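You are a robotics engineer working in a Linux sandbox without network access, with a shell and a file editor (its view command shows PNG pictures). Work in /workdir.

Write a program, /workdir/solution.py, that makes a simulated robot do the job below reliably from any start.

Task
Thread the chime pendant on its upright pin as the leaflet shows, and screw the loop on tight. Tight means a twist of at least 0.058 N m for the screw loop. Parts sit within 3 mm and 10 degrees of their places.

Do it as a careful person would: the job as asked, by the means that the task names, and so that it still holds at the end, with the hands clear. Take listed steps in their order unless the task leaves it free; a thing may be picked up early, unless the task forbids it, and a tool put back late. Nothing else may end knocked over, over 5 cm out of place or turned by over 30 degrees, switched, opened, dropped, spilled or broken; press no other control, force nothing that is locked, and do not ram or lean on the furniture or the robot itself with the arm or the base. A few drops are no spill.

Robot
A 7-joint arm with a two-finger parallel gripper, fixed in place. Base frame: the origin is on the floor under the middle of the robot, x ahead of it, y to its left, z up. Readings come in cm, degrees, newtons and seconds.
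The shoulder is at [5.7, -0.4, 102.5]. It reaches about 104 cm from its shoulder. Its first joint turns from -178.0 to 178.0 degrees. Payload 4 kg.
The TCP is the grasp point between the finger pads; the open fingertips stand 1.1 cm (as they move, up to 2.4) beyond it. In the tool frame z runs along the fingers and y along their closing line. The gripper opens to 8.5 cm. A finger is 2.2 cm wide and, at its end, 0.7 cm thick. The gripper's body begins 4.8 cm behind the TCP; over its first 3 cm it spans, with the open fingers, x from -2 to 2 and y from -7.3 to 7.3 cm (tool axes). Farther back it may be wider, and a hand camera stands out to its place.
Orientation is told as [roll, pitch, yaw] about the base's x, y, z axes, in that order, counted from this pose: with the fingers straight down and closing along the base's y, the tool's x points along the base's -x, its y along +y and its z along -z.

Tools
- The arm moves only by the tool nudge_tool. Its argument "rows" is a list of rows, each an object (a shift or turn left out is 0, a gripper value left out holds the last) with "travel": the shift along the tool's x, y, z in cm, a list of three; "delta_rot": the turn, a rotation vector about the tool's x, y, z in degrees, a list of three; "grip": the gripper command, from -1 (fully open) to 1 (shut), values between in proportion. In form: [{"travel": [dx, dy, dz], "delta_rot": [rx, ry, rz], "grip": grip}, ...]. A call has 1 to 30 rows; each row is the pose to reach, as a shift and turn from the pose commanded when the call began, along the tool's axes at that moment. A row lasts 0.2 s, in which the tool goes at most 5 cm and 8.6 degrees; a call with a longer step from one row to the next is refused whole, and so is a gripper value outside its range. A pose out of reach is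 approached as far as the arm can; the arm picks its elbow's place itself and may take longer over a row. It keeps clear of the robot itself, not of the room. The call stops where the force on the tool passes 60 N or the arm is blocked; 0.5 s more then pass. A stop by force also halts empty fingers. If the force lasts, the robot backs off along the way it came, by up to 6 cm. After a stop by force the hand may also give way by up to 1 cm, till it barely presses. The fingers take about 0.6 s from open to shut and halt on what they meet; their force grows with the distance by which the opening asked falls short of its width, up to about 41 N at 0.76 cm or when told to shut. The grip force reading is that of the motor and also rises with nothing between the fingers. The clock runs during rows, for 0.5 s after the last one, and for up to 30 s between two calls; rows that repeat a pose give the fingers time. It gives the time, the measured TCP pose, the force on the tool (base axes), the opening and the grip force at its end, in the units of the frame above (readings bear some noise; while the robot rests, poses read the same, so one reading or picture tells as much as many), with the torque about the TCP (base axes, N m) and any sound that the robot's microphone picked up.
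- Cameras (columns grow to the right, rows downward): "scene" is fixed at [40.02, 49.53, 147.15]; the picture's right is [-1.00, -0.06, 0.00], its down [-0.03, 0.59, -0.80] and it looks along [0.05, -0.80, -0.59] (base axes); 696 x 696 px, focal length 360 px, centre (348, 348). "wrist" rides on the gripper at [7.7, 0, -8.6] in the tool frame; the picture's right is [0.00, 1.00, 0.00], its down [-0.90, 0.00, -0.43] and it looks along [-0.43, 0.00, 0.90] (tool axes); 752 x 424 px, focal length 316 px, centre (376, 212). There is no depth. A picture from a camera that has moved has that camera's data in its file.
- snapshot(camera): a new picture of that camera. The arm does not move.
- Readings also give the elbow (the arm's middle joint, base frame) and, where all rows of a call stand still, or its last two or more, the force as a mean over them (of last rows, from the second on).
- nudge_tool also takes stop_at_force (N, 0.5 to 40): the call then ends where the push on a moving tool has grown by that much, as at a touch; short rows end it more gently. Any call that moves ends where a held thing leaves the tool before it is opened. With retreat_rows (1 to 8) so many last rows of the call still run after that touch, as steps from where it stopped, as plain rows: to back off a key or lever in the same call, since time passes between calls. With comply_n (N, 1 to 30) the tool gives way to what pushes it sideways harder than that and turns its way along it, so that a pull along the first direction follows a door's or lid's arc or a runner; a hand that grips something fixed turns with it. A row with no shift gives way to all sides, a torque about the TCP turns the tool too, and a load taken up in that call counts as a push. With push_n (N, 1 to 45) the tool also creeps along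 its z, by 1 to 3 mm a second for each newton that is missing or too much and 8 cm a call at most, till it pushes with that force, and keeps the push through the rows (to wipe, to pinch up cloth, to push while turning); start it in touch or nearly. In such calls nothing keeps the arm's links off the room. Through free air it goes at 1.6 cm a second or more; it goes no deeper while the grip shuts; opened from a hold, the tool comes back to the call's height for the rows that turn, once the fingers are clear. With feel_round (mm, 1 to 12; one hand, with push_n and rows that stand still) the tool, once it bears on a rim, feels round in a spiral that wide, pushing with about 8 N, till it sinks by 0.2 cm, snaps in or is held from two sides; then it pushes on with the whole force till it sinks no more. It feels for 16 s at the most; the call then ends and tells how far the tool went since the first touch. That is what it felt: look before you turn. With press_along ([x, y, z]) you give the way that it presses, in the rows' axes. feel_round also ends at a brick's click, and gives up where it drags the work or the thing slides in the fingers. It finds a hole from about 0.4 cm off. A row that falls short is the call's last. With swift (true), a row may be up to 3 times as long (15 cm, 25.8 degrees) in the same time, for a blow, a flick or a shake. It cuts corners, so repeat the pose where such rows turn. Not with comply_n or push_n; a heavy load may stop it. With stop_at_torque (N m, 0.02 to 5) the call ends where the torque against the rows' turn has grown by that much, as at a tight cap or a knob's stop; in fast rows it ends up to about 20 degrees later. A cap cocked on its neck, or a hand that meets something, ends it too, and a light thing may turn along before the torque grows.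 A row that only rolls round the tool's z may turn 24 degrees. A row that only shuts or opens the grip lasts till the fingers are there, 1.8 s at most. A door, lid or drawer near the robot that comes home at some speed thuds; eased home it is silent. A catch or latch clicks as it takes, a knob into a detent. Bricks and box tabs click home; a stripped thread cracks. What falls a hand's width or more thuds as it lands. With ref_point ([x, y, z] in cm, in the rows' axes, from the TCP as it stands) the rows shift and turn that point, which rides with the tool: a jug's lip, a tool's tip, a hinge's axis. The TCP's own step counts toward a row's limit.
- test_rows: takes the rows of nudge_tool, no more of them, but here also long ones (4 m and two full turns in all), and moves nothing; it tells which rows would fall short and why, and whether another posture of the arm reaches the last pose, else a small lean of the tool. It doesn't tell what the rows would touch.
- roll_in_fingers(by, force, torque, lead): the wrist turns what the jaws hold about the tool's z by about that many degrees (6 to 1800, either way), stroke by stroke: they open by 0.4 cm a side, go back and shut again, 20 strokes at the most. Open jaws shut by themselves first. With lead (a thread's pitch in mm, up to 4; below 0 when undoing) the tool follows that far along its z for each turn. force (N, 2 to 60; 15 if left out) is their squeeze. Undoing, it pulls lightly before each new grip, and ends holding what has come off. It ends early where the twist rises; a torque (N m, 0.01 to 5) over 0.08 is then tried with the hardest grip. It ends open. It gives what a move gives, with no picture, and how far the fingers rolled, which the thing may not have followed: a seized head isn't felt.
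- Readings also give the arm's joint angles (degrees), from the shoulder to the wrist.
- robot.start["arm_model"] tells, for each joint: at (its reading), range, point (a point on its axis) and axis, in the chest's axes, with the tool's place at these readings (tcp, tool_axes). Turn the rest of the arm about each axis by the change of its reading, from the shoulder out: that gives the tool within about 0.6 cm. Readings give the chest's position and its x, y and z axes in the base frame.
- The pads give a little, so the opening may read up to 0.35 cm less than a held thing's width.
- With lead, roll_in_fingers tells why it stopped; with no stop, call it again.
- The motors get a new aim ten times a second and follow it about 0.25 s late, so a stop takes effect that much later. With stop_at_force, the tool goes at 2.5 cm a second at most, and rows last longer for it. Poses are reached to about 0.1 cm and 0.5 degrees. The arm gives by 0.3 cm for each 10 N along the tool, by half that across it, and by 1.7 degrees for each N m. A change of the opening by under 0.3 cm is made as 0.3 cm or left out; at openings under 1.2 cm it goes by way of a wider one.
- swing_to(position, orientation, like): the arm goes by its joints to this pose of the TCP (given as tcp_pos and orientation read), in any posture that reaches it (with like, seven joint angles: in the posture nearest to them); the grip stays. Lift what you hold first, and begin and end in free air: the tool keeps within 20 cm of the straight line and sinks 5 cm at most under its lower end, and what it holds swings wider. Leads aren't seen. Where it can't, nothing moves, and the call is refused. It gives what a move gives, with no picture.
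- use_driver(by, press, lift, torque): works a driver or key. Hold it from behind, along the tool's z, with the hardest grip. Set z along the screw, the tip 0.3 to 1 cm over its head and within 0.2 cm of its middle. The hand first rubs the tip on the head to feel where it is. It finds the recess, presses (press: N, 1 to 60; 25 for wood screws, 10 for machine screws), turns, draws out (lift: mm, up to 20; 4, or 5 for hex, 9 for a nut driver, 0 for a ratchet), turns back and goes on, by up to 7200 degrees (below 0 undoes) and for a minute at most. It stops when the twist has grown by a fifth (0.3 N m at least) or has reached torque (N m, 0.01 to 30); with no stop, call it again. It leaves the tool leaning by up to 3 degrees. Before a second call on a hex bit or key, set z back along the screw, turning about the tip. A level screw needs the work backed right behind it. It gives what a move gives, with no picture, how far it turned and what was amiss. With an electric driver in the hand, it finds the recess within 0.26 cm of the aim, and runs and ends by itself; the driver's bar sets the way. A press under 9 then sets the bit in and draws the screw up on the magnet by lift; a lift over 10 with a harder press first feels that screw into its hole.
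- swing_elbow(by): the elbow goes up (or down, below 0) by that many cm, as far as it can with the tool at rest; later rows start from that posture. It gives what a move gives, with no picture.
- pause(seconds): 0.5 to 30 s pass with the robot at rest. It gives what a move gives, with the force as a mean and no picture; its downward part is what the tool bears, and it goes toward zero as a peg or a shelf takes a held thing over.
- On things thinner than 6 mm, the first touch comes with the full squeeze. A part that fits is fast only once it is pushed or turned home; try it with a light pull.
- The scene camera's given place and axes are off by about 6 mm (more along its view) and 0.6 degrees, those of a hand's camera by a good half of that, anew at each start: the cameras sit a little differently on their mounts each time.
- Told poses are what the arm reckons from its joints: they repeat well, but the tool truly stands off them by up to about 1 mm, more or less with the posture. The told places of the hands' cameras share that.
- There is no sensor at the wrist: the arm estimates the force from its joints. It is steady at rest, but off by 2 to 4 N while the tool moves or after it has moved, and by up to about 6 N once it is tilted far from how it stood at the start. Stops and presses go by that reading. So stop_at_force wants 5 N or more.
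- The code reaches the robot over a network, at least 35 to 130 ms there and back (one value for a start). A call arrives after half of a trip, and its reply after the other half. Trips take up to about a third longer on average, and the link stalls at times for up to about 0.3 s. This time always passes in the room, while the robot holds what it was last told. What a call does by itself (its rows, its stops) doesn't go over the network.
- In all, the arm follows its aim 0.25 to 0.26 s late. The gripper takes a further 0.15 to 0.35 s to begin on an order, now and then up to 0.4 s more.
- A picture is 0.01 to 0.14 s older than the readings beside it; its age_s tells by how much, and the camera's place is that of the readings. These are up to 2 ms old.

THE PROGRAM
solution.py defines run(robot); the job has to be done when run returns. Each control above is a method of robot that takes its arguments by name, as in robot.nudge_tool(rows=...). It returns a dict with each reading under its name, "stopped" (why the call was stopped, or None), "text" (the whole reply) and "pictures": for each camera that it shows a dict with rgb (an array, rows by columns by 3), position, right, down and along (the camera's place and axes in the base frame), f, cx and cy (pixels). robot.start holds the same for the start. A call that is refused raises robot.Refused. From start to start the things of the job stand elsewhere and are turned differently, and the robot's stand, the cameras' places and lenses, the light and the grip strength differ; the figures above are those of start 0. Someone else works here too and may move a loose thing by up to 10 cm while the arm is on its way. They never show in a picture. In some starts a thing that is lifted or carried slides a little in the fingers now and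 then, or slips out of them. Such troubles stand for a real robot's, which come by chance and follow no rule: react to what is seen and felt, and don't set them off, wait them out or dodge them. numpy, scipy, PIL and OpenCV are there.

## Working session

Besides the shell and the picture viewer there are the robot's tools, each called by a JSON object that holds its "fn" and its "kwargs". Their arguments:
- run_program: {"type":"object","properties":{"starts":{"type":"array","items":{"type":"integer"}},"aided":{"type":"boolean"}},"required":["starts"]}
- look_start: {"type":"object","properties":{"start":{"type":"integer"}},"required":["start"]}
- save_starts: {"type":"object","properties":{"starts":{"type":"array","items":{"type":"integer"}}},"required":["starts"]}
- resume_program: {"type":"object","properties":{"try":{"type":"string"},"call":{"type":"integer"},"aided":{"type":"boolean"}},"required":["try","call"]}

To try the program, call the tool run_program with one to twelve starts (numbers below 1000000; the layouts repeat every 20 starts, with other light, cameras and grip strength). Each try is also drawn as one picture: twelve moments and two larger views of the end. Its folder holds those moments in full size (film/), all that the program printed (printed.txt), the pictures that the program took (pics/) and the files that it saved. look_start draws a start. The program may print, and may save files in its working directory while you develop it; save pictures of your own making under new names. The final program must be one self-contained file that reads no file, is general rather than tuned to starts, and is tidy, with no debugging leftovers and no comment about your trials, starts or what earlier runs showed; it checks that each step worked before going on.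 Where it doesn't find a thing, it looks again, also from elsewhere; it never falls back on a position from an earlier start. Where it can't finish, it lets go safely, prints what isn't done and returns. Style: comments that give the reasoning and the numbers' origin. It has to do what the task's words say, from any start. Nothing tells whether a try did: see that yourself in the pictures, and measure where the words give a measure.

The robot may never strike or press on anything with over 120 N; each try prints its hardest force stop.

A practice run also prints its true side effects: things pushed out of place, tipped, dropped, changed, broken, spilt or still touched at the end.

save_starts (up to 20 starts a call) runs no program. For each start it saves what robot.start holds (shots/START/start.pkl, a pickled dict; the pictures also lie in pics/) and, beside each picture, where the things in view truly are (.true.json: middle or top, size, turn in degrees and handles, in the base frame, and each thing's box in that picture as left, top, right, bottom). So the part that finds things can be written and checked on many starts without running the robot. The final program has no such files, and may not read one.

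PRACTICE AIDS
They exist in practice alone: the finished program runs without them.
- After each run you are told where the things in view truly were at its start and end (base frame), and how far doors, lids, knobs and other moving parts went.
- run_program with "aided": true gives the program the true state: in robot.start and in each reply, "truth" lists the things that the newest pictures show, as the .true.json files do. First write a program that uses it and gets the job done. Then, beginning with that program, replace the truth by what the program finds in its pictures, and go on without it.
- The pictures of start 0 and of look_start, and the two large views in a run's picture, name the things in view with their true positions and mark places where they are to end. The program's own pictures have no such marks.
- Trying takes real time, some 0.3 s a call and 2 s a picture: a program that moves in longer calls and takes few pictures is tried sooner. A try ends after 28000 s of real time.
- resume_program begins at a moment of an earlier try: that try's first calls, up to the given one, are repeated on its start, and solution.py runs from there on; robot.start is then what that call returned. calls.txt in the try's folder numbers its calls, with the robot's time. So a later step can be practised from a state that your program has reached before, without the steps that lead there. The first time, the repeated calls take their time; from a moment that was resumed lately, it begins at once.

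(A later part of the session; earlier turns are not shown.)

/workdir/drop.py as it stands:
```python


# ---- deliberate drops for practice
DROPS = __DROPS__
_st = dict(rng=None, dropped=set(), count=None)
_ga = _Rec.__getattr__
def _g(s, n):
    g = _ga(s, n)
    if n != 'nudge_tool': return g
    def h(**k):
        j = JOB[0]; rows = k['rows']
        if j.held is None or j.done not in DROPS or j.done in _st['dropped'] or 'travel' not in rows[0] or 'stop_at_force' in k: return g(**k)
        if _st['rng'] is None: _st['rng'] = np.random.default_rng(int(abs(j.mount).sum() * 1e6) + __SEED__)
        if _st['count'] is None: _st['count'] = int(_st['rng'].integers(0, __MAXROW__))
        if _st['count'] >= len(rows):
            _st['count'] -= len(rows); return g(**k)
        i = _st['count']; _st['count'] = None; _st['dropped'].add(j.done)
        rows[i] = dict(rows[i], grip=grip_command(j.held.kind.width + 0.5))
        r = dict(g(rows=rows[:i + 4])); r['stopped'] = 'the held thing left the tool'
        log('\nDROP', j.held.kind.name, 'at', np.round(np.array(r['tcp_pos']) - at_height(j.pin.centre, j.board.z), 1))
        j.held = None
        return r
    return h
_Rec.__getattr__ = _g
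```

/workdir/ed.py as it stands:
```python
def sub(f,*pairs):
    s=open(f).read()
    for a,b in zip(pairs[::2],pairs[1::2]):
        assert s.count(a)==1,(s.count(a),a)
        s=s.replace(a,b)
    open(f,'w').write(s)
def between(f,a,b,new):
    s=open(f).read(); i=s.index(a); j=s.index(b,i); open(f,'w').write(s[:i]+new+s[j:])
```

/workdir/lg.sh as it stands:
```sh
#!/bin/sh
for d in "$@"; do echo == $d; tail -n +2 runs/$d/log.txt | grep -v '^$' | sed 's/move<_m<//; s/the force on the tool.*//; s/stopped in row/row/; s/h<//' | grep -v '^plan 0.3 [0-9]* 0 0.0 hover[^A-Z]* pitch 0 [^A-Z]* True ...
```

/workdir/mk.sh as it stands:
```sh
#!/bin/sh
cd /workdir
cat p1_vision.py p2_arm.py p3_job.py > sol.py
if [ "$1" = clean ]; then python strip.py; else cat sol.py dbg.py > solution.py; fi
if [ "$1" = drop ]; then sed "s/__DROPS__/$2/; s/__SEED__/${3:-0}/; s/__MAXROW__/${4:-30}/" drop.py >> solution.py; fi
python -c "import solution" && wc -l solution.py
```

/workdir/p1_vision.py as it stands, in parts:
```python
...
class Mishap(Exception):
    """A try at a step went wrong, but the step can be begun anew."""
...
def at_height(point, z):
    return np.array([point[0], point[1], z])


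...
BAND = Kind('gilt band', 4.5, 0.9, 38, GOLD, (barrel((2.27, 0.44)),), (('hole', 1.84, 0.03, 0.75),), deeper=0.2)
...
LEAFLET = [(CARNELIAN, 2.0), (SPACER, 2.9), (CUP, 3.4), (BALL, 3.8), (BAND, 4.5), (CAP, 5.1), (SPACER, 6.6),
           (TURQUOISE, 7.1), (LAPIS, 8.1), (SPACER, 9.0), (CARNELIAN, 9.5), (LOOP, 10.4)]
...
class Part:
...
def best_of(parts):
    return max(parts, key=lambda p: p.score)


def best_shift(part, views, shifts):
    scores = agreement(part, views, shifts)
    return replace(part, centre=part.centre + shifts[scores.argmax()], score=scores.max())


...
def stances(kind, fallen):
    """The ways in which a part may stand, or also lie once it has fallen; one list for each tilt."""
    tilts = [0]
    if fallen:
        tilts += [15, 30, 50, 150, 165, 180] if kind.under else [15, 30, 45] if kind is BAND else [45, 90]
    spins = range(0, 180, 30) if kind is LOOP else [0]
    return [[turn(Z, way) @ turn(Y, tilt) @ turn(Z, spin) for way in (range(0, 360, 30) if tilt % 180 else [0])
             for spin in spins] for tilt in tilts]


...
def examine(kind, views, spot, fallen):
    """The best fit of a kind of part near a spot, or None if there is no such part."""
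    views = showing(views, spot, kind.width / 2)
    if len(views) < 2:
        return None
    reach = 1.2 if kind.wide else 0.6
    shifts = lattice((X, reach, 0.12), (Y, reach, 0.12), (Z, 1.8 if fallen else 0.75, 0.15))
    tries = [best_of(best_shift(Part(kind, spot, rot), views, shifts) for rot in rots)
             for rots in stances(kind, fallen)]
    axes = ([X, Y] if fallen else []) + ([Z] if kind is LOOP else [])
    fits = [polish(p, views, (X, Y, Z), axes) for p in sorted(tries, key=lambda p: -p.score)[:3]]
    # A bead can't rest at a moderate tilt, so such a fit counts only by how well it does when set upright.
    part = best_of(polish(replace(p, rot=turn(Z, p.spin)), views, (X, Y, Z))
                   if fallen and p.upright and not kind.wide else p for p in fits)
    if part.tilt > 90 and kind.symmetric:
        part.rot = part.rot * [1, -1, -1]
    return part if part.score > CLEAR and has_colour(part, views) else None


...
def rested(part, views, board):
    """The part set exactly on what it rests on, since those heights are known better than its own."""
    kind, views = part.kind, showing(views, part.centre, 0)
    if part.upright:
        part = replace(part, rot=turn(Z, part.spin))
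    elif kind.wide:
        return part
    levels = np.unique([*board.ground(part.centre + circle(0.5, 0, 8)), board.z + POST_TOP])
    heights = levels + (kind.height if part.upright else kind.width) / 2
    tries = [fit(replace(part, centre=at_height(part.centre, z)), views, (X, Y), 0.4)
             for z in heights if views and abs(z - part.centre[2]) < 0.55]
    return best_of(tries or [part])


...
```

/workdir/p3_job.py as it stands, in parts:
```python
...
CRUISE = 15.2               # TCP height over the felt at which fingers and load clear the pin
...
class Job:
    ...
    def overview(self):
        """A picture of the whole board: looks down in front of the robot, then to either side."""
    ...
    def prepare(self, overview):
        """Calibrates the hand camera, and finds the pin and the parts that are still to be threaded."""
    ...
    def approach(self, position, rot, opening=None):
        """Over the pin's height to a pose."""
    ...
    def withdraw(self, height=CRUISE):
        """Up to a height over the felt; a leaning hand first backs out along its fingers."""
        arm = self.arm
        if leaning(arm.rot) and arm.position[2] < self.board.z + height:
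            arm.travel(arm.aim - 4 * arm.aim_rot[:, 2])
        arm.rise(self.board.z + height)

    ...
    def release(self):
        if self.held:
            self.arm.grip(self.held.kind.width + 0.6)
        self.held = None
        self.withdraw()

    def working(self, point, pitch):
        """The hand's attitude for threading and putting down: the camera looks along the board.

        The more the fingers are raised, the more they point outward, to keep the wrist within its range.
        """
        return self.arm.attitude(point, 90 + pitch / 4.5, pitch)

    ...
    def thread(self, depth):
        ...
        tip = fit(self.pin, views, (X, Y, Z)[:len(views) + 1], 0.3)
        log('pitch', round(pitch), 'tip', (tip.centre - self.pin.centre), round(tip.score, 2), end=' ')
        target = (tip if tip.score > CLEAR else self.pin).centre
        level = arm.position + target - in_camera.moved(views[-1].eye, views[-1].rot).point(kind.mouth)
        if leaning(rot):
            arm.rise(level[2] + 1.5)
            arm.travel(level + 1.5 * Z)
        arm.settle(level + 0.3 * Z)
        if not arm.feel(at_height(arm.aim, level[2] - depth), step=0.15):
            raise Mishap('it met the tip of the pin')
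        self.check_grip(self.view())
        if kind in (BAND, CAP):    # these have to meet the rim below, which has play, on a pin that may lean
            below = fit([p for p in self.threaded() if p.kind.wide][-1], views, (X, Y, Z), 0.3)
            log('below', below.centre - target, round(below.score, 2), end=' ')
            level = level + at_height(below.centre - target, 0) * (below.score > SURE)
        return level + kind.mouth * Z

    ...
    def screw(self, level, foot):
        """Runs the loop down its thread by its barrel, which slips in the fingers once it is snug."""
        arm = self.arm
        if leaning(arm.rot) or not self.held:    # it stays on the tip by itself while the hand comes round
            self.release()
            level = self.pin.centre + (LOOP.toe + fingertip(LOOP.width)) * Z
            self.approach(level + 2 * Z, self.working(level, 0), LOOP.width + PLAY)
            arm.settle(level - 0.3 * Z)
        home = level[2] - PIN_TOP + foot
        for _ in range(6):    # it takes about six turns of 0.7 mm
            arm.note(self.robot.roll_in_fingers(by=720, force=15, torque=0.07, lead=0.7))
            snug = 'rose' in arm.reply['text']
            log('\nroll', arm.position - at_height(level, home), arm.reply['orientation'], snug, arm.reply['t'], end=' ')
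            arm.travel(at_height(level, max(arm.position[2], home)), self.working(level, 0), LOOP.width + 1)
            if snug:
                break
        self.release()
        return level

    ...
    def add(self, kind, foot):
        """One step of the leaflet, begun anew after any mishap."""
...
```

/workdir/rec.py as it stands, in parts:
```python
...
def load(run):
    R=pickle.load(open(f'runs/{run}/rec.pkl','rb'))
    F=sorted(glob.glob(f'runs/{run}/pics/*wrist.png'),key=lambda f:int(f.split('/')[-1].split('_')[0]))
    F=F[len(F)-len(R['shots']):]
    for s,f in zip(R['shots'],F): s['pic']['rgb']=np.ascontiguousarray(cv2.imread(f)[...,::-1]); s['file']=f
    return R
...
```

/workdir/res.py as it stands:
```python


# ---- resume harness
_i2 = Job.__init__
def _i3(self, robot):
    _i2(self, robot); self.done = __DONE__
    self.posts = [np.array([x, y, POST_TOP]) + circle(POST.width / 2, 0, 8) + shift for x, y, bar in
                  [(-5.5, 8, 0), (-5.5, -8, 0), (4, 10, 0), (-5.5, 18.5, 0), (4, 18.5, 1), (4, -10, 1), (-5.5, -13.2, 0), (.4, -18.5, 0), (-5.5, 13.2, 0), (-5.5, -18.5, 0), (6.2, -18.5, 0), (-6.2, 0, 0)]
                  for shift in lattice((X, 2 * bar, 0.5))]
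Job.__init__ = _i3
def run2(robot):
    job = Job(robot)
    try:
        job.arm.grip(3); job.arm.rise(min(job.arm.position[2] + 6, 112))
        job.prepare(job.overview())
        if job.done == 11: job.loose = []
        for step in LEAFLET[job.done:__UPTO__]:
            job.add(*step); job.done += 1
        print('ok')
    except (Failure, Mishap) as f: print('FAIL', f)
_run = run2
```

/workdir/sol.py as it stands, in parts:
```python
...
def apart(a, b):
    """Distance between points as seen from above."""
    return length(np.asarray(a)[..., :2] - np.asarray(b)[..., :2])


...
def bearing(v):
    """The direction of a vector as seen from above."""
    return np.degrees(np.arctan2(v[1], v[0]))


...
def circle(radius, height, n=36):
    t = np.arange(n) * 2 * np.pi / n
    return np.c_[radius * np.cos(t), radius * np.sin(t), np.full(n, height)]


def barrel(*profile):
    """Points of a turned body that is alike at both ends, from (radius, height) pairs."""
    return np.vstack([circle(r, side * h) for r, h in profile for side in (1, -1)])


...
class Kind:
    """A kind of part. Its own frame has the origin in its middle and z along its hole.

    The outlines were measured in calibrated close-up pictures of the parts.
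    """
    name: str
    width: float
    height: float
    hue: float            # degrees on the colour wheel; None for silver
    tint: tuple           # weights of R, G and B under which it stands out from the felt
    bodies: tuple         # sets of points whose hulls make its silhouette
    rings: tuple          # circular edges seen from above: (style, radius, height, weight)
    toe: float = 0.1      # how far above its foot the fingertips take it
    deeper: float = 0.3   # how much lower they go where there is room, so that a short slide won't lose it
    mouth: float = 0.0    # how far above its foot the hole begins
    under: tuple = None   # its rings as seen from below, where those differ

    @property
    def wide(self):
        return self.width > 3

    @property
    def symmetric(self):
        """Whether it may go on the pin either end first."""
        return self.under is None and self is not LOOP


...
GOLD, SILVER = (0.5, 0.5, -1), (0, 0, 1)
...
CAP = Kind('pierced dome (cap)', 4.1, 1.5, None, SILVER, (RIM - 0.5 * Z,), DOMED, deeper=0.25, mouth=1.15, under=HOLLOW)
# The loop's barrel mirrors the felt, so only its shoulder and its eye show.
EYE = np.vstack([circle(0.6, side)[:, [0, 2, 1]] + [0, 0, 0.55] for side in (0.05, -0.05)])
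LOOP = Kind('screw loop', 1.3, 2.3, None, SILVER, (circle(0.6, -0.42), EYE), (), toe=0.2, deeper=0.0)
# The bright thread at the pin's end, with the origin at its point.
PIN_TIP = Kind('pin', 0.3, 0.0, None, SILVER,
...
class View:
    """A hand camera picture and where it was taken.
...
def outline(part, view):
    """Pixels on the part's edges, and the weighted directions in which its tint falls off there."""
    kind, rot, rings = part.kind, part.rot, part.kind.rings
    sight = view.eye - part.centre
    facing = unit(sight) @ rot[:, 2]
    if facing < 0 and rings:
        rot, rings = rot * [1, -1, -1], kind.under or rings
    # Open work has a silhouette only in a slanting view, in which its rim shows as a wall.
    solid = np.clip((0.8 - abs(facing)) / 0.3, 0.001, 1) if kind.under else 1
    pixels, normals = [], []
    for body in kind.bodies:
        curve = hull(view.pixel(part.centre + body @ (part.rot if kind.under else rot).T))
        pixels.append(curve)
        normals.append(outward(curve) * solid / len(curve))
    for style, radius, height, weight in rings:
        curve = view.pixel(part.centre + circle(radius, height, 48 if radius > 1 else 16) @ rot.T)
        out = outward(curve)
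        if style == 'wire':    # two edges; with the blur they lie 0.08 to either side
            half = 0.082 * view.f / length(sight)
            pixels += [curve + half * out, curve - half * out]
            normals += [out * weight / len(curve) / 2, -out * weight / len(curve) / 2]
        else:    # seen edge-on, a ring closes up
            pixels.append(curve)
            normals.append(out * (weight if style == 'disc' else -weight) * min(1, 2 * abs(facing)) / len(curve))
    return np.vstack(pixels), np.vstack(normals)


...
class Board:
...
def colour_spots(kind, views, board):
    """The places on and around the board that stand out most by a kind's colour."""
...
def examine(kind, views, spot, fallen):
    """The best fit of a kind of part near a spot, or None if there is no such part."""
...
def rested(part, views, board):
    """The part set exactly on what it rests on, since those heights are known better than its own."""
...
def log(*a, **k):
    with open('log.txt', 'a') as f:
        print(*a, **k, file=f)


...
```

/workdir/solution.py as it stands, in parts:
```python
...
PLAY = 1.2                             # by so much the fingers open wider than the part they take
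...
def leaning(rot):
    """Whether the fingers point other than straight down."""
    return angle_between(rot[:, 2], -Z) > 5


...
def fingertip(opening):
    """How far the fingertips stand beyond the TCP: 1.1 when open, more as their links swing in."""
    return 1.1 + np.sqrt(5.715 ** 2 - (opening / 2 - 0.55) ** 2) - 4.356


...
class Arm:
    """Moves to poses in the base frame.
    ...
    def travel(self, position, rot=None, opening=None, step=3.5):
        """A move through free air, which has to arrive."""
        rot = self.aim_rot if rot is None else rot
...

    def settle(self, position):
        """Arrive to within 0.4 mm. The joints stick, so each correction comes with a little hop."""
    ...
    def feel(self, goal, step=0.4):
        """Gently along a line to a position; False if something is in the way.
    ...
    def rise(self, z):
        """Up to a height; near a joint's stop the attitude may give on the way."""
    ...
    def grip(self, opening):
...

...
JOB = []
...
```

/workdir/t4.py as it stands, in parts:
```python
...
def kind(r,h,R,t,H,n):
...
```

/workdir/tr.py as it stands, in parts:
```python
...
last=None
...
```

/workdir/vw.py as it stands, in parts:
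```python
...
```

View /workdir/view/z.png

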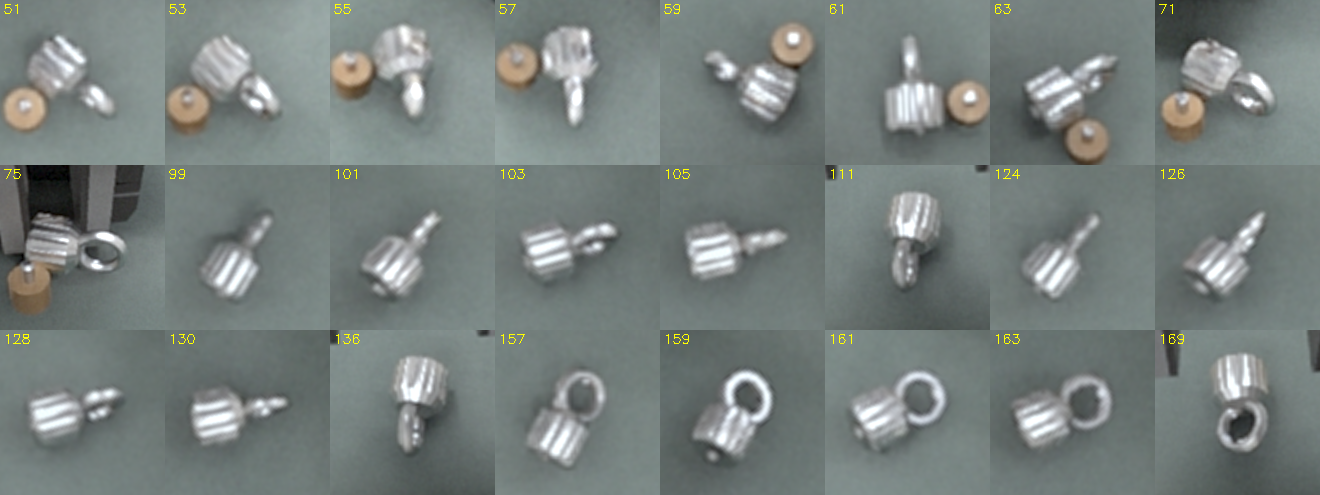

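```bash
cd /workdir; cat > u34.py <<'E'
from rec import *
import re
out=[]
for f in sorted(glob.glob('runs/*/log.txt')):
    run=f.split('/')[1]
    if 'found screw loop' not in open(f).read(): continue
    try: R=load(run)
    except Exception: continue
    if not R.get('board') or not all('rgb' in s['pic'] for s in R['shots']): continue
    cur=[];groups=[]
    for s in R['shots']:
        if s.get('step')==11 and 'close_up' in s['name'] and (not cur or s['call']-cur[-1]['call']<=4): cur.append(s)
        else:
            if len(cur)>=3: groups.append((cur,s if 'pick' in s['name'] else None))
            cur=[s] if s.get('step')==11 and 'close_up' in s['name'] else []
    for g,h in groups:
        T=[t for s in g for t in s['truth'] or [] if 'loop' in t['name']]
        print(run,g[0]['call'],len(g),T and (T[0]['centre'],T[0]['tilt'],T[0]['yaw']))
        out.append(dict(run=run,shots=g[:7],hover=h,truth=T[0] if T else None,mount=R['mount'],drift=R['drift'],board=R['board']))
pickle.dump(out,open('loops.pkl','wb'))
E
python u34.py; grep -h -B1 "^eye None" runs/0[3-5]*/log.txt | grep -c "^roll"; grep -h -c "^eye (" runs/0[3-5]*/log.txt | paste -sd+ | bc
```

```text
033_start50 964 11 ([50.5, 5.0, 103.1], 0, 155.0)
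033_start50 1009 11 ([50.5, 5.0, 103.1], 0, 155.0)
033_start50 1054 8 ([50.5, 5.0, 103.1], 0, 155.0)
033_start50 1081 4 ([50.5, 5.0, 103.1], 0, 156.0)
033_start50 1109 11 ([50.5, 5.0, 103.1], 0, 156.0)
033_start50 1147 8 ([50.5, 5.0, 103.1], 0, 156.0)
033_start50 1185 8 ([50.5, 5.0, 103.1], 0, 156.0)
033_start50 1223 12 ([50.5, 5.0, 103.1], 0, 156.0)
033_start50 1265 4 ([50.5, 5.0, 103.1], 0, 156.0)
033_start50 1295 7 ([50.5, 5.0, 103.1], 0, 156.0)
033_start50 1312 15 ([50.5, 5.0, 103.1], 0, 156.0)
033_start50 1365 11 ([50.5, 5.0, 103.1], 0, 156.0)
033_start50 1398 4 ([50.5, 5.0, 103.1], 0, 156.0)
033_start51 808 7 ([49.3, 5.0, 93.0], 0, -84.0)
033_start51 825 4 ([49.3, 5.0, 93.0], 0, -84.0)
033_start51 853 7 ([49.3, 5.0, 93.0], 0, -84.0)
033_start53 1120 11 ([50.5, -10.0, 102.8], 0, -155.0)
038_start16 313 7 ([44.3, -10.0, 93.0], 0, -90.0)
040_start5 1095 7 ([56.4, 1.8, 92.3], 0, 160.0)
040_start5 1132 18 ([56.4, 1.8, 92.3], 0, 160.0)
040_start5 1205 4 ([58.1, 2.7, 92.3], 0, -158.0)
040_start5 1241 7 ([58.1, 2.7, 92.3], 0, -158.0)
040_start5 1285 7 ([57.6, 0.4, 91.7], 108, 158.0)
040_start5 1320 7 ([57.6, 0.4, 91.7], 108, 158.0)
040_start5 1375 4 ([54.8, -8.7, 91.7], 108, 171.0)
040_start5 1403 4 ([54.8, -8.7, 91.7], 108, 171.0)
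040_start5 1450 4 ([55.5, 19.0, 91.8], 90, -160.0)
040_start5 1532 7 ([60.7, -1.7, 91.7], 108, -141.0)
040_start5 1549 4 ([60.7, -1.7, 91.7], 108, -141.0)
040_start5 1580 4 ([60.8, -1.6, 91.7], 108, -142.0)
040_start5 1610 4 ([60.8, -1.6, 91.7], 108, -142.0)
040_start5 1647 4 ([55.8, 18.2, 91.7], 108, -164.0)
041_start7 980 11 ([47.5, -9.9, 91.8], 90, 31.0)
041_start7 1023 7 ([47.5, -9.9, 91.8], 90, 31.0)
041_start7 1067 4 ([48.2, -7.5, 91.9], 90, 0.0)
041_start7 1095 7 ([48.2, -7.5, 91.9], 90, 0.0)
041_start7 1135 7 ([48.1, -7.5, 91.9], 89, -3.0)
041_start7 1170 7 ([48.1, -7.5, 91.9], 89, -3.0)
041_start7 1215 7 ([46.3, -7.7, 91.8], 90, 6.0)
041_start7 1250 19 ([46.3, -7.7, 91.8], 90, 6.0)
041_start7 1322 4 ([50.2, 3.5, 91.8], 90, -15.0)
041_start7 1352 4 ([50.5, 3.4, 91.7], 108, -34.0)
051_start138 51 7 ([55.1, -11.1, 91.8], 90, 57.0)
051_start138 99 4 ([59.8, 4.5, 91.9], 89, -105.0)
051_start138 124 4 ([59.8, 4.5, 91.9], 89, -105.0)
051_start138 157 4 ([59.8, 5.4, 91.8], 90, 98.0)
1bash: bc: command not found
```

```bash
cd /workdir; python - <<'E'
from ed import *
sub('p1_vision.py',"""    under: tuple = None   # its rings as seen from below, where those differ
""","""    under: tuple = None   # its rings as seen from below, where those differ
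    lying: tuple = None   # its bodies when it lies, where those differ
""",
"""# The loop's barrel mirrors the felt, so only its shoulder and its eye show.
EYE = np.vstack([circle(0.6, side)[:, [0, 2, 1]] + [0, 0, 0.55] for side in (0.05, -0.05)])
LOOP = Kind('screw loop', 1.3, 2.3, None, SILVER, (circle(0.6, -0.42), EYE), (), toe=0.2, deeper=0.0)
""","""# While the loop stands, its barrel mirrors the felt, so only its shoulder and its eye show.
EYE = barrel((0.6, 0.05))[:, [0, 2, 1]] + 0.55 * Z
LOOP = Kind('screw loop', 1.3, 2.3, None, SILVER, (circle(0.6, -0.42), EYE), (), toe=0.2, deeper=0.0,
            lying=(barrel((0.58, 0.45)) - 0.65 * Z, barrel((0.58, 0.04), (0.48, 0.13))[:, [0, 2, 1]] + 0.55 * Z))
""",
"    for body in kind.bodies:","    for body in kind.lying if kind.lying and not part.upright else kind.bodies:")
E
./mk.sh; cat > u35.py <<'E'
from rec import *
import sol as N, sol_new as O, sys
from multiprocessing import Pool
D=[d for d in pickle.load(open('loops.pkl','rb')) if d['truth'] and (d['truth']['tilt']>45 or d['truth']['centre'][2]<95)]
def one(d):
    t=d['truth']; c=np.array(t['centre']); s=f"{d['run']} {d['shots'][0]['call']} t{t['tilt']} "
    for M in (O,N)[int(sys.argv[1]):]:
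        board=M.Board(*d['board']); views=[M.View(s['pic'],d['mount'],d['drift'],board.balance) for s in d['shots']]
        spots=[p for p in M.colour_spots(M.LOOP,views,board) if M.apart(p,c)<1.5]
        p=spots and M.examine(M.LOOP,views,spots[0],True)
        if not p: s+=' | none'; continue
        p=M.rested(p,views,board)
        s+=f" | {(p.centre-c).round(2)} t{p.tilt:.0f} b{M.bearing(p.rot[:,2]):.0f} s{p.score:.2f}"
    return s
with Pool(2) as P:
    for s in P.map(one,D,1): print(s)
E
time python u35.py 0
```

```text
1475 solution.py
033_start51 808 t0  | [ 0.03 -0.08  0.09] t0 b0 s1.12 | [ 0.03 -0.08  0.09] t0 b0 s1.12
033_start51 825 t0  | none | none
033_start51 853 t0  | [ 0.02 -0.08  0.09] t0 b0 s1.25 | [ 0.02 -0.08  0.09] t0 b0 s1.25
038_start16 313 t0  | [-0.08 -0.04  0.07] t0 b0 s1.28 | [-0.08 -0.04  0.07] t0 b0 s1.28
040_start5 1095 t0  | [0.1  0.05 0.05] t0 b0 s0.90 | [ 0.18  0.32 -1.12] t45 b-95 s0.89
040_start5 1132 t0  | [ 0.11 -0.01  0.05] t0 b0 s0.86 | [ 0.11 -0.01  0.05] t0 b0 s0.86
040_start5 1205 t0  | [ 0.06 -0.    0.05] t0 b0 s1.73 | [ 0.06 -0.    0.05] t0 b0 s1.73
040_start5 1241 t0  | [ 0.19 -0.03  0.05] t0 b0 s0.98 | [ 0.19 -0.03  0.05] t0 b0 s0.98
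040_start5 1285 t108  | [ 0.1  -0.03  0.15] t89 b-112 s0.98 | [0.21 0.01 0.15] t83 b60 s1.13
040_start5 1320 t108  | [ 0.16 -0.03  0.15] t96 b-116 s1.21 | [ 0.12 -0.04  0.15] t109 b-111 s1.79
040_start5 1375 t108  | [ 0.07 -0.    0.15] t90 b-101 s1.25 | [0.03 0.08 0.15] t71 b89 s1.40
040_start5 1403 t108  | [ 0.05 -0.03  0.15] t83 b-102 s1.23 | [0.11 0.13 0.15] t45 b88 s1.27
040_start5 1450 t90  | [0.08 0.02 0.05] t80 b-73 s1.43 | [0.06 0.05 0.05] t93 b-69 s1.75
040_start5 1532 t108  | [ 0.1  -0.04  0.15] t116 b-51 s1.26 | [-0.05 -0.01  0.15] t45 b144 s0.96
040_start5 1549 t108  | [-0.29  0.36  0.15] t49 b-123 s1.20 | [ 0.02 -0.02  0.15] t106 b-51 s1.62
040_start5 1580 t108  | [-0.25  0.46  0.15] t46 b-149 s1.15 | [ 0.1  -0.    0.15] t108 b-55 s1.89
040_start5 1610 t108  | [-0.17  0.4   0.15] t49 b-127 s1.16 | [ 0.1  -0.01  0.15] t107 b-57 s1.78
040_start5 1647 t108  | [ 0.08 -0.03  0.15] t87 b-78 s1.28 | [ 0.06 -0.01  0.15] t109 b-72 s1.84
041_start7 980 t90  | [-0.34  0.47  0.61] t0 b0 s1.34 | [-0.01 -0.03  0.11] t91 b-61 s1.71
041_start7 1023 t90  | [-0.35  0.44  0.61] t0 b0 s1.15 | [-0.02 -0.01  0.11] t92 b-61 s1.27
041_start7 1067 t90  | [ 0.02 -0.03  0.01] t77 b-93 s1.32 | [0.01 0.02 0.01] t90 b-86 s1.85
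041_start7 1095 t90  | [-0.01  0.35  0.01] t48 b-89 s1.29 | [-0.01  0.03  0.01] t92 b-86 s1.58
041_start7 1135 t89  | [-0.01  0.58  0.51] t0 b0 s1.12 | [-0.03 -0.06  0.01] t87 b-92 s1.64
041_start7 1170 t89  | [0.02 0.61 0.51] t0 b0 s1.23 | [-0.03 -0.03  0.01] t90 b-90 s1.66
041_start7 1215 t90  | [0.01 0.59 0.61] t0 b0 s1.05 | [-0.01 -0.05  0.11] t92 b-86 s1.66
041_start7 1250 t90  | [-0.03  0.55  0.61] t0 b0 s1.18 | [-0.01 -0.03  0.11] t93 b-86 s1.60
041_start7 1322 t90  | [0.11 0.65 0.61] t0 b0 s1.08 | [-0.19  0.05  0.11] t104 b-118 s1.32
041_start7 1352 t108  | [-0.01 -0.06  0.21] t96 b-123 s1.52 | [-0.01 -0.05  0.21] t110 b-122 s2.08
051_start138 51 t90  | [0.23 0.61 0.48] t0 b0 s1.23 | [-0.08  0.07 -0.02] t92 b-121 s1.57
051_start138 99 t89  | [-0.63 -0.1   0.58] t103 b4 s1.20 | [-0.66  0.21  0.38] t0 b0 s1.08
051_start138 124 t89  | [-0.62 -0.1   0.58] t106 b4 s1.16 | [-0.45  0.14 -0.12] t46 b-152 s1.17
051_start138 157 t90  | [-0.08  0.11 -0.02] t103 b10 s1.12 | [-0.12  0.13 -0.02] t89 b4 s1.45
real	2m43.048s
user	5m19.369s
sys	0m1.018s
```

```bash
cd /workdir; python - <<'E'
from ed import *
sub('p1_vision.py',"""    tilts = [0]
    if fallen:
        tilts += [15, 30, 50, 150, 165, 180] if kind.under else [15, 30, 45] if kind is BAND else [45, 90]
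""","""    tilts = [0]
    if fallen and kind.wide:
        tilts += [15, 30, 50, 150, 165, 180] if kind.under else [15, 30, 45]
    elif fallen:    # the loop may tip on until its eye lies on the ground
        tilts += [90, 108] if kind is LOOP else [45, 90]
""",
"""    tries = [best_of(best_shift(Part(kind, spot, rot), views, shifts) for rot in rots)
""","""    ahead = 0.35 * (fallen and kind is LOOP)    # its middle lies beyond its barrel, which is the brightest
    tries = [best_of(best_shift(Part(kind, spot + ahead * rot[:, 2], rot), views, shifts) for rot in rots)
""")
E
./mk.sh; time python u35.py 1
```

```text
1478 solution.py
033_start51 808 t0  | [ 0.03 -0.08  0.09] t0 b0 s1.12
033_start51 825 t0  | none
033_start51 853 t0  | [ 0.02 -0.07  0.09] t0 b0 s1.25
038_start16 313 t0  | [-0.08 -0.05  0.07] t0 b0 s1.28
040_start5 1095 t0  | [-0.04 -0.14 -0.62] t0 b0 s0.78
040_start5 1132 t0  | [ 0.11 -0.01  0.05] t0 b0 s0.86
040_start5 1205 t0  | [ 0.06 -0.    0.05] t0 b0 s1.73
040_start5 1241 t0  | [ 0.19 -0.02  0.05] t0 b0 s0.99
040_start5 1285 t108  | [ 0.11 -0.05  0.15] t108 b-111 s1.59
040_start5 1320 t108  | [ 0.12 -0.04  0.15] t108 b-111 s1.79
040_start5 1375 t108  | [0.07 0.01 0.15] t111 b-95 s1.89
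040_start5 1403 t108  | [ 0.05 -0.01  0.15] t106 b-97 s1.66
040_start5 1450 t90  | [0.07 0.06 0.05] t94 b-69 s1.74
040_start5 1532 t108  | [ 0.04 -0.01  0.15] t108 b-50 s1.25
040_start5 1549 t108  | [ 0.02 -0.02  0.15] t107 b-50 s1.63
040_start5 1580 t108  | [ 0.1  -0.    0.15] t109 b-55 s1.88
040_start5 1610 t108  | [ 0.1  -0.    0.15] t107 b-57 s1.78
040_start5 1647 t108  | [ 0.06 -0.01  0.15] t108 b-72 s1.85
041_start7 980 t90  | [-0.01 -0.02  0.11] t92 b-60 s1.71
041_start7 1023 t90  | [-0.02 -0.01  0.11] t92 b-62 s1.27
041_start7 1067 t90  | [0.02 0.02 0.01] t90 b-85 s1.85
041_start7 1095 t90  | [-0.01  0.03  0.01] t92 b-86 s1.58
041_start7 1135 t89  | [-0.03 -0.06  0.01] t88 b-91 s1.64
041_start7 1170 t89  | [-0.04 -0.03  0.01] t90 b-90 s1.66
041_start7 1215 t90  | [-0.   -0.05  0.11] t91 b-86 s1.66
041_start7 1250 t90  | [-0.01 -0.03  0.11] t93 b-86 s1.60
041_start7 1322 t90  | [-0.2   0.05  0.11] t113 b-119 s1.34
041_start7 1352 t108  | [-0.01 -0.06  0.21] t110 b-122 s2.08
051_start138 51 t90  | [-0.08  0.07 -0.02] t92 b-120 s1.57
051_start138 99 t89  | [ 0.02  0.1  -0.12] t78 b-12 s1.53
051_start138 124 t89  | [-0.01  0.11 -0.12] t84 b-12 s1.49
051_start138 157 t90  | [-0.12  0.13 -0.02] t89 b4 s1.45
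real	1m20.269s
user	2m36.424s
sys	0m1.152s
```

```bash
cd /workdir; python - <<'E'
from ed import *
sub('p1_vision.py',"""             for z in heights if views and abs(z - part.centre[2]) < 0.55]""","""             for z in heights if views and abs(z - max(part.centre[2], heights[0])) < 0.55]""")
sub('p3_job.py',"""            arm.settle(level - 0.3 * Z)
""","""            arm.settle(level - 0.3 * Z)
            arm.grip(LOOP.width - 0.3)
            if arm.opening < LOOP.width - 0.15:
                raise Mishap('it fell off the tip of the pin')
""")
import re,glob,collections
C=collections.Counter()
for f in sorted(glob.glob('runs/0[3-5]*/log.txt')):
    for l in open(f):
        if 'hover screw loop' in l:
            m=re.findall(r'slide (\S+)',l)
            if m: C[abs(float(m[0]))]+=1
            if m and abs(float(m[0]))>.07: print(f[5:18],m)
print(sorted(C.items()))
E
cat > ld.py <<'E'


# ---- repeated drops of the loop
_rng = np.random.default_rng(__SEED__); _n = [0]
_screw = Job.screw
class Done(Exception): pass
def _truth(job, tag):
    for t in job.robot.snapshot(camera='wrist')['truth']:
        if 'loop' in t['name']: log(f'<{tag}', np.round(np.array(t['centre']) - job.pin.centre, 1), t['tilt'], end='> ')
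def _s(self, level, foot):
    arm = self.arm
    if leaning(arm.rot) or not self.held:
        _truth(self, 'on')
        self.release()
        level = self.pin.centre + (LOOP.toe + fingertip(LOOP.width)) * Z
        self.approach(level + 2 * Z, self.working(level, 0), LOOP.width + PLAY)
        _truth(self, 'left')
        arm.settle(level - 0.3 * Z)
        arm.grip(LOOP.width - 0.3)
        if arm.opening < LOOP.width - 0.15: raise Mishap('it fell off the tip of the pin')
    log('\nSUCCESS after', self.tries + 1)
    raise Done
Job.screw = _s
def run3(robot):
    job = Job(robot); arm = job.arm
    arm.grip(3); arm.rise(min(arm.position[2] + 6, 112))
    job.prepare(job.overview()); job.loose = []
    for n in range(__COUNT__):
        try: job.add(*LEAFLET[11])
        except Done: pass
        except Failure as f: print('FAIL', f); return
        arm.travel(arm.aim + 3 * Z, step=1)
        spot = job.board.centre + [_rng.uniform(-4, 2), _rng.choice([-1, 1]) * _rng.uniform(5.5, 14), _rng.uniform(5, 9)]
        arm.travel(at_height(spot, arm.aim[2])); arm.travel(spot); arm.grip(3); job.held = None; job.withdraw()
        log('DROP', spot - job.board.centre)
_run = run3
E
./mk.sh; sed 's/__DONE__/11/; s/__UPTO__/12/' res.py >> solution.py; sed 's/__SEED__/1/; s/__COUNT__/8/' ld.py >> solution.py
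```

```text
038_start59/l ['-0.08', '-0.08']
040_start5/lo ['0.38']
049_start138/ ['-0.10', '-0.10']
[(0.0, 30), (0.04, 4), (0.06, 1), (0.08, 1), (0.1, 1), (0.38, 1)]
1481 solution.py
```

{"fn": "resume_program", "kwargs": {"try": "048_start138", "call": 320, "aided": true}}

```text
start 138: the program ran to its end; ended at 1370 s after 330 calls; force stops 1, the hardest at 90 N; side effects: chime pin tipped; picture: runs/052_start138/film.png
truly, at the start (base frame, cm): carnelian bead middle [55.0, -2.0, 92.3], turned -90.0 degrees; fluted spacer middle [55.0, -18.0, 92.1], turned -90.0 degrees; pierced dome middle [64.5, 0.0, 92.6], turned -90.0 degrees; chime ball middle [55.0, 8.5, 92.6], turned -90.0 degrees; gilt band middle [64.5, 8.5, 92.3], turned -90.0 degrees; pierced dome middle [64.5, -20.0, 92.6], turned -90.0 degrees; lapis bead middle [55.0, 3.2, 92.3], turned -90.0 degrees; fluted spacer middle [55.0, -28.5, 92.1], turned -90.0 degrees; screw loop middle [54.3, -10.0, 93.0], turned -90.0 degrees; pendant pin middle [60.5, -10.0, 96.8], turned -90.0 degrees; bead board middle [60.5, -10.0, 91.4], turned -90.0 degrees
truly, at the end (base frame, cm): fluted spacer middle [60.9, -3.6, 94.1], turned -10.0 degrees; pierced dome middle [61.2, -3.8, 94.9], turned -34.0 degrees; chime ball middle [61.5, -3.9, 95.2], turned -49.0 degrees; gilt band middle [61.6, -4.0, 95.7], turned -42.0 degrees; pierced dome middle [62.0, -4.1, 96.4], turned -11.0 degrees; fluted spacer middle [62.5, -4.3, 97.3], turned 1.0 degrees; turquoise bead middle [62.8, -4.4, 97.9], turned 0.0 degrees; lapis bead middle [63.2, -4.6, 98.8], turned -45.0 degrees; fluted spacer middle [63.5, -4.7, 99.4], turned 2.0 degrees; carnelian bead middle [63.9, -4.9, 100.0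], turned 6.0 degrees; screw loop middle [64.7, -5.2, 101.8], turned -49.0 degrees; pendant pin middle [61.9, -4.0, 96.2], turned -93.0 degrees; bead board middle [60.5, -10.0, 91.4], turned -90.0 degrees; pendant leaflet middle [79.5, -9.2, 102.0], turned -90.0 degrees; medium doming die middle [81.0, 17.0, 92.6], turned -90.0 degrees; binding wire spool middle [81.0, -32.5, 92.5], turned -90.0 degrees
truly, parts that move: spark button slides from 0 (shut) to 5 (open) mm: -0 at the start, -0 to -0 on the way, -0 at the end; gas knob turns from 0 (shut) to 90 (open) degrees: 0 at the start, 0 to 0 on the way, 0 at the end
Step 12, screw loop: the fingers did not close on its width.
FAIL the hand ran into something
```

```bash
cd /workdir; ./lg.sh 052_start138 | grep -v "short\|eye None" | cut -c1-230
```

```text
== 052_start138
found screw loop [ 55.03 -11.02  91.79] 92 [-0.52 -0.86 -0.04] 1.47
plan 0.3 180 17 -0.75 0.06 hover screw loop [-0.04  0.02] 2.13 
MISHAP 77 the fingers did not close on its width
found screw loop [ 61.16 -25.11  91.79] 91 [-1.   -0.   -0.01] 1.67
plan 0.3 30 0 0.0 -0.0 hover screw loop [-0.   -0.01] 1.93 grip [0.04 0.   1.83] 1.93 1.28 14 slide -0.04 pitch 86 tip [-0.04 -0.06  0.18] 1.1 slide -0.04 <on [ 0.1 -0.   1.3] 9> <left [ 0.  -0.   0.9] 0> 
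SUCCESS after 2
DROP [-0.93  6.73  8.79]
found screw loop [57.68  0.65 91.79] 97 [-0.68  0.72 -0.12] 0.22
found screw loop [58.96 -0.28 94.13] 111 [-0.41  0.84 -0.36] 1.06
found screw loop [68.38  7.07 91.16] 106 [ 0.52  0.81 -0.27] 0.97
found screw loop [54.91  8.14 91.79] 85 [0.02 1.   0.08] 0.71
plan 0.3 20 0 0.0 -0.0   stop 330 travel<approacpick<add<run3 [59.84, -1.19, 105.33] [-0.7, -0.1, -0.5] 2.48 row 5: 
```

```bash
cd /workdir; python - <<'E'
from rec import *
R=load('052_start138')
i0=[i for i,c in enumerate(R['calls']) if c[0]=='snapshot' and c[1].startswith('_truth')][0]
for i,(n,w,k,r) in list(enumerate(R['calls'],1))[i0-4:i0+26]:
    if n=='test_rows': continue
    T={t['name']:(t['centre'],t['tilt']) for t in r.get('truth') or [] if t['name'] in('screw loop','pendant pin')}
    print(i,w[:34],r.get('tcp_pos') if n!='snapshot' else '',r.get('width'),r.get('force'),T)
E
```

```text
133 move<_m<travel<thread<add<run3 [60.18, -8.21, 105.15] 1.28 [-1.5, -3.1, 1.3] {'screw loop': ([60.6, -10.0, 105.3], 9), 'pendant pin': ([60.5, -10.0, 96.8], 0)}
134 move<_m<travel<settle<thread<add<r [60.18, -8.22, 103.99] 1.28 [-2.7, -2.7, 2.0] {'screw loop': ([60.6, -10.0, 104.1], 9), 'pendant pin': ([60.5, -10.0, 96.8], 0)}
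135 move<_m<feel<thread<add<run3 [60.24, -8.26, 103.37] 1.28 [-2.6, -2.7, 2.3] {'screw loop': ([60.6, -10.0, 103.5], 9), 'pendant pin': ([60.5, -10.0, 96.8], 0)}
136 picture<view<thread<add<run3  None None {'screw loop': ([60.6, -10.0, 103.5], 9), 'pendant pin': ([60.5, -10.0, 96.8], 0)}
137 _truth<_s<add<run3  None None {'screw loop': ([60.6, -10.0, 103.5], 9), 'pendant pin': ([60.5, -10.0, 96.8], 0)}
138 grip<release<_s<add<run3 [60.24, -8.26, 103.38] 1.89 [-2.8, -2.5, 2.3] {'screw loop': ([60.5, -10.0, 103.1], 0), 'pendant pin': ([60.5, -10.0, 96.8], 0)}
139 move<_m<travel<withdraw<release<_s [59.64, -4.27, 103.62] 1.89 [-2.9, -2.7, 1.2] {'screw loop': ([60.5, -10.0, 103.1], 0), 'pendant pin': ([60.5, -10.0, 96.8], 0)}
141 move<_m<rise<withdraw<release<_s<a [59.67, -4.3, 106.4] 1.89 [-3.2, -2.7, 0.5] {'screw loop': ([60.5, -10.0, 103.1], 0), 'pendant pin': ([60.5, -10.0, 96.8], 0)}
143 move<_m<rise<approach<_s<add<run3 [59.64, -4.29, 110.36] 1.89 [-2.7, -2.2, 0.2] {'screw loop': ([60.5, -10.0, 103.1], 0), 'pendant pin': ([60.5, -10.0, 96.8], 0)}
144 move<_m<travel<approach<_s<add<run [60.45, -9.94, 110.36] 2.48 [-0.6, 0.0, 0.9] {'screw loop': ([60.5, -10.0, 103.1], 0), 'pendant pin': ([60.5, -10.0, 96.8], 0)}
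145 move<_m<travel<approach<_s<add<run [60.48, -9.98, 106.89] 2.48 [-0.6, -1.0, 0.1] {'screw loop': ([60.5, -10.0, 103.1], 0), 'pendant pin': ([60.5, -10.0, 96.8], 0)}
146 _truth<_s<add<run3  None None {'screw loop': ([60.5, -10.0, 103.1], 0)}
147 move<_m<travel<settle<_s<add<run3 [60.42, -9.94, 104.57] 2.48 [-0.1, -1.1, 1.0] {'screw loop': ([60.5, -10.0, 103.1], 0)}
148 move<_m<settle<_s<add<run3 [60.47, -9.97, 104.6] 2.48 [0.1, -0.4, 0.7] {'screw loop': ([60.5, -10.0, 103.1], 0)}
149 grip<_s<add<run3 [60.47, -9.97, 104.61] 1.28 [0.1, -0.4, 0.6] {'screw loop': ([60.5, -10.0, 103.1], 0)}
150 move<_m<travel<run3 [60.48, -10.0, 107.56] 1.28 [-0.1, -0.4, -1.1] {'screw loop': ([60.5, -10.1, 106.1], 0)}
151 move<_m<travel<run3 [59.39, -3.1, 107.61] 1.28 [-0.7, 0.1, -0.3] {'screw loop': ([59.4, -3.2, 106.1], 0)}
152 move<_m<travel<run3 [59.58, -3.07, 102.63] 1.36 [-2.9, 0.2, 39.1] {'screw loop': ([59.7, -3.1, 103.1], 1)}
153 move<_m<travel<run3 [59.42, -3.14, 99.92] 1.45 [-2.1, 0.3, 39.0] {'screw loop': ([59.4, -3.2, 103.1], 1)}
154 grip<run3 [59.49, -3.04, 100.0] 3.04 [-1.2, -0.2, 0.9] {'screw loop': ([59.4, -3.1, 103.1], 0)}
155 move<_m<rise<withdraw<run3 [59.22, -3.17, 103.64] 3.04 [-0.1, -0.6, 1.8] {'screw loop': ([59.4, -3.1, 103.1], 0)}
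156 move<_m<rise<withdraw<run3 [59.17, -3.11, 106.34] 3.04 [-1.0, 0.0, 0.8] {'screw loop': ([59.4, -3.1, 103.1], 0)}
157 move<_m<overview<check_board<next_ [58.76, -3.11, 119.21] 3.04 [-1.2, 0.4, -0.1] {'screw loop': ([59.4, -3.1, 103.1], 0)}
158 overview<check_board<next_part<add [42.0, 0.05, 120.49] 3.04 [0.2, -0.7, 0.2] {'screw loop': ([59.4, -3.1, 103.1], 0)}
159 move<_m<overview<check_board<next_ [41.02, -0.09, 120.51] 0.53 [0.6, -1.3, 0.8] {'screw loop': ([59.4, -3.1, 103.1], 0)}
160 picture<overview<check_board<next_  None None {'screw loop': ([59.4, -3.1, 103.1], 0), 'pendant pin': ([59.4, -3.1, 96.8], 0)}
161 move<_m<overview<check_board<next_ [38.87, -12.01, 120.4] 0.53 [-0.8, 0.0, 0.5] {'screw loop': ([59.4, -3.1, 103.1], 0), 'pendant pin': ([59.4, -3.1, 96.8], 0)}
162 picture<overview<check_board<next_  None None {'screw loop': ([59.4, -3.1, 103.1], 0), 'pendant pin': ([59.4, -3.1, 96.8], 0)}
```

```bash
cd /workdir; python - <<'E'
from ed import *
sub('p3_job.py',"""        if not arm.feel(at_height(arm.aim, level[2] - depth), step=0.15):
            raise Mishap('it met the tip of the pin')
""","""        went_on = arm.feel(at_height(arm.aim, level[2] - depth), step=0.15)
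        if kind is LOOP:    # the thread takes it at once, so lifting it for a new try would bring the pin along
            return level
        if not went_on:
            raise Mishap('it met the tip of the pin')
""")
E
cat > ld.py <<'E'


# ---- repeated drops of the loop
_rng = np.random.default_rng(__SEED__); _last = [False]
class Done(Exception): pass
_feel = Arm.feel
def _f(self, goal, step=0.4):
    job = JOB[0]
    if step == 0.15:
        for t in self.reply.get('truth') or []:
            if 'loop' in t['name']: log('<over', np.round(np.array(t['centre']) - job.pin.centre, 1), t['tilt'], end='> ')
        log('\nSUCCESS after', job.tries + 1)
        if not _last[0]: raise Done
    return _feel(self, goal, step)
Arm.feel = _f
def run3(robot):
    job = Job(robot); arm = job.arm
    arm.grip(3); arm.rise(min(arm.position[2] + 6, 112))
    job.prepare(job.overview()); job.loose = []
    for n in range(__COUNT__):
        _last[0] = n == __COUNT__ - 1
        try: job.add(*LEAFLET[11]); print('ok'); return
        except Done: pass
        except Failure as f: print('FAIL', f); return
        arm.travel(arm.aim + 3 * Z, step=1)
        spot = job.board.centre + [_rng.uniform(-4, 2), _rng.choice([-1, 1]) * _rng.uniform(7, 14), _rng.uniform(5, 9)]
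        job.approach(at_height(spot, job.board.z + CRUISE), job.working(spot, 0)); arm.travel(spot); arm.grip(3); job.held = None; job.withdraw()
        log('DROP', spot - job.board.centre)
_run = run3
E
./mk.sh; sed 's/__DONE__/11/; s/__UPTO__/12/' res.py >> solution.py; sed 's/__SEED__/1/; s/__COUNT__/8/' ld.py >> solution.py; python tr.py 052_start138 "screw loop" 70 82 | cut -c1-170
```

```text
1484 solution.py
70 snap picture<view [55.1, -11.1, 91.8] t90 y57.0 hand[-0.67  0.04  6.95]
71 nudg travel<pick 640.2 [ 54.35 -10.87  96.34] 167.4 w 2.52 0 1.2  [55.1, -11.1, 91.8] t90 y57.0 hand[-0.58  0.06  4.57]
72 nudg feel<pick 642.6 [ 55.19 -11.03  93.86] 167.4 w 2.52 0 1.7  [55.1, -11.1, 91.8] t90 y57.0 hand[-0.67  0.09  1.95]
73 nudg grip<pick 643.9 [ 55.19 -11.03  93.89] 167.4 w 2.36 38 2.0  [55.1, -11.1, 91.9] t91 y-101.0 hand[-0.65  0.09  1.88]
74 nudg grip<release 645.2 [ 55.19 -11.03  93.88] 167.4 w 2.36 20 1.7  [55.1, -11.1, 91.9] t91 y-101.0 hand[-0.65  0.09  1.87]
75 nudg travel<withdraw 646.6 [ 54.01 -10.75  97.71] 167.4 w 2.36 20 0.1  [53.9, -10.9, 95.7] t91 y-99.0 hand[-0.66  0.17  1.9 ]
77 nudg rise<withdraw 648.5 [ 53.98 -10.74 106.34] 167.4 w 2.36 20 0.2  [53.9, -10.9, 104.3] t91 y-101.0 hand[-0.64  0.17  1.94]
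78 nudg tour<loop_on_pin 653.5 [ 63.87  -7.59 110.72] 34.7 w 8.52 0 1.5  [61.1, -25.2, 91.8] t90 y-93.0 hand[ 12.2  -12.93  18.96]
79 snap picture<tour [61.1, -25.2, 91.8] t90 y-93.0 hand[ 12.2  -12.93  18.96]
80 nudg tour<loop_on_pin 656.1 [ 61.26  -5.87 110.68] 79.8 w 8.52 0 1.4  [61.1, -25.2, 91.8] t90 y-93.0 hand[19.15 -3.23 18.79]
81 snap picture<tour 
82 nudg tour<loop_on_pin 658.7 [ 58.08  -6.58 110.72] 124.6 w 8.52 0 0.4  
```

{"fn": "resume_program", "kwargs": {"try": "048_start138", "call": 320, "aided": true}}

```text
start 138: the program ran to its end; ended at 3597 s after 1364 calls; force stops 0; side effects: none; picture: runs/053_start138/film.png
truly, at the start (base frame, cm): carnelian bead middle [55.0, -2.0, 92.3], turned -90.0 degrees; fluted spacer middle [55.0, -18.0, 92.1], turned -90.0 degrees; pierced dome middle [64.5, 0.0, 92.6], turned -90.0 degrees; chime ball middle [55.0, 8.5, 92.6], turned -90.0 degrees; gilt band middle [64.5, 8.5, 92.3], turned -90.0 degrees; pierced dome middle [64.5, -20.0, 92.6], turned -90.0 degrees; lapis bead middle [55.0, 3.2, 92.3], turned -90.0 degrees; fluted spacer middle [55.0, -28.5, 92.1], turned -90.0 degrees; screw loop middle [54.3, -10.0, 93.0], turned -90.0 degrees; pendant pin middle [60.5, -10.0, 96.8], turned -90.0 degrees; bead board middle [60.5, -10.0, 91.4], turned -90.0 degrees
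truly, at the end (base frame, cm): carnelian bead middle [60.5, -10.0, 93.6], turned -21.0 degrees; fluted spacer middle [60.5, -10.0, 94.3], turned -12.0 degrees; pierced dome middle [60.5, -10.1, 95.3], turned -32.0 degrees; chime ball middle [60.5, -10.0, 95.7], turned -45.0 degrees; gilt band middle [60.5, -10.1, 96.2], turned -39.0 degrees; pierced dome middle [60.5, -10.1, 97.0], turned -13.0 degrees; fluted spacer middle [60.5, -10.1, 98.0], turned -2.0 degrees; turquoise bead middle [60.5, -10.1, 98.8], turned -7.0 degrees; lapis bead middle [60.5, -10.1, 99.7], turned -46.0 degrees; fluted spacer middle [60.5, -10.1, 100.4], turned -15.0 degrees; carnelian bead middle [60.5, -10.1, 101.1], turned -20.0 degrees; screw loop middle [60.5, -10.0, 102.7], turned -154.0 degrees; bead board middle [60.5, -10.0, 91.4], turned -90.0 degrees; pendant leaflet middle [79.5, -9.2, 102.0], turned -90.0 degrees; binding wire spool middle [81.0, -32.5, 92.5], turned -90.0 degrees; medium doming die middle [81.0, 17.0, 92.6], turned -90.0 degrees
truly, parts that move: spark button slides from 0 (shut) to 5 (open) mm: -0 at the start, -0 to -0 on the way, -0 at the end
Step 12, screw loop: the fingers did not close on its width.
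Step 12, screw loop: the fingers did not close on its width.
Step 12, screw loop: it had to be pushed into the open.
Step 12, screw loop: it has to be set down for a better grip.
Step 12, screw loop: it has to be set down for a better grip.
Step 12, screw loop: the fingers did not close on its width.
Step 12, screw loop: the fingers did not close on its width.
Step 12, screw loop: the fingers did not close on its width.
Step 12, screw loop: the fingers did not close on its width.
Step 12, screw loop: the fingers did not close on its width.
Step 12, screw loop: the fingers did not close on its width.
Step 12, screw loop: the fingers did not close on its width.
Step 12, screw loop: it has to be set down for a better grip.
Step 12, screw loop: the fingers did not close on its width.
Step 12, screw loop: it has to be set down for a better grip.
Step 12, screw loop: the fingers did not close on its width.
Step 12, screw loop: it moved in the fingers.
ok
```

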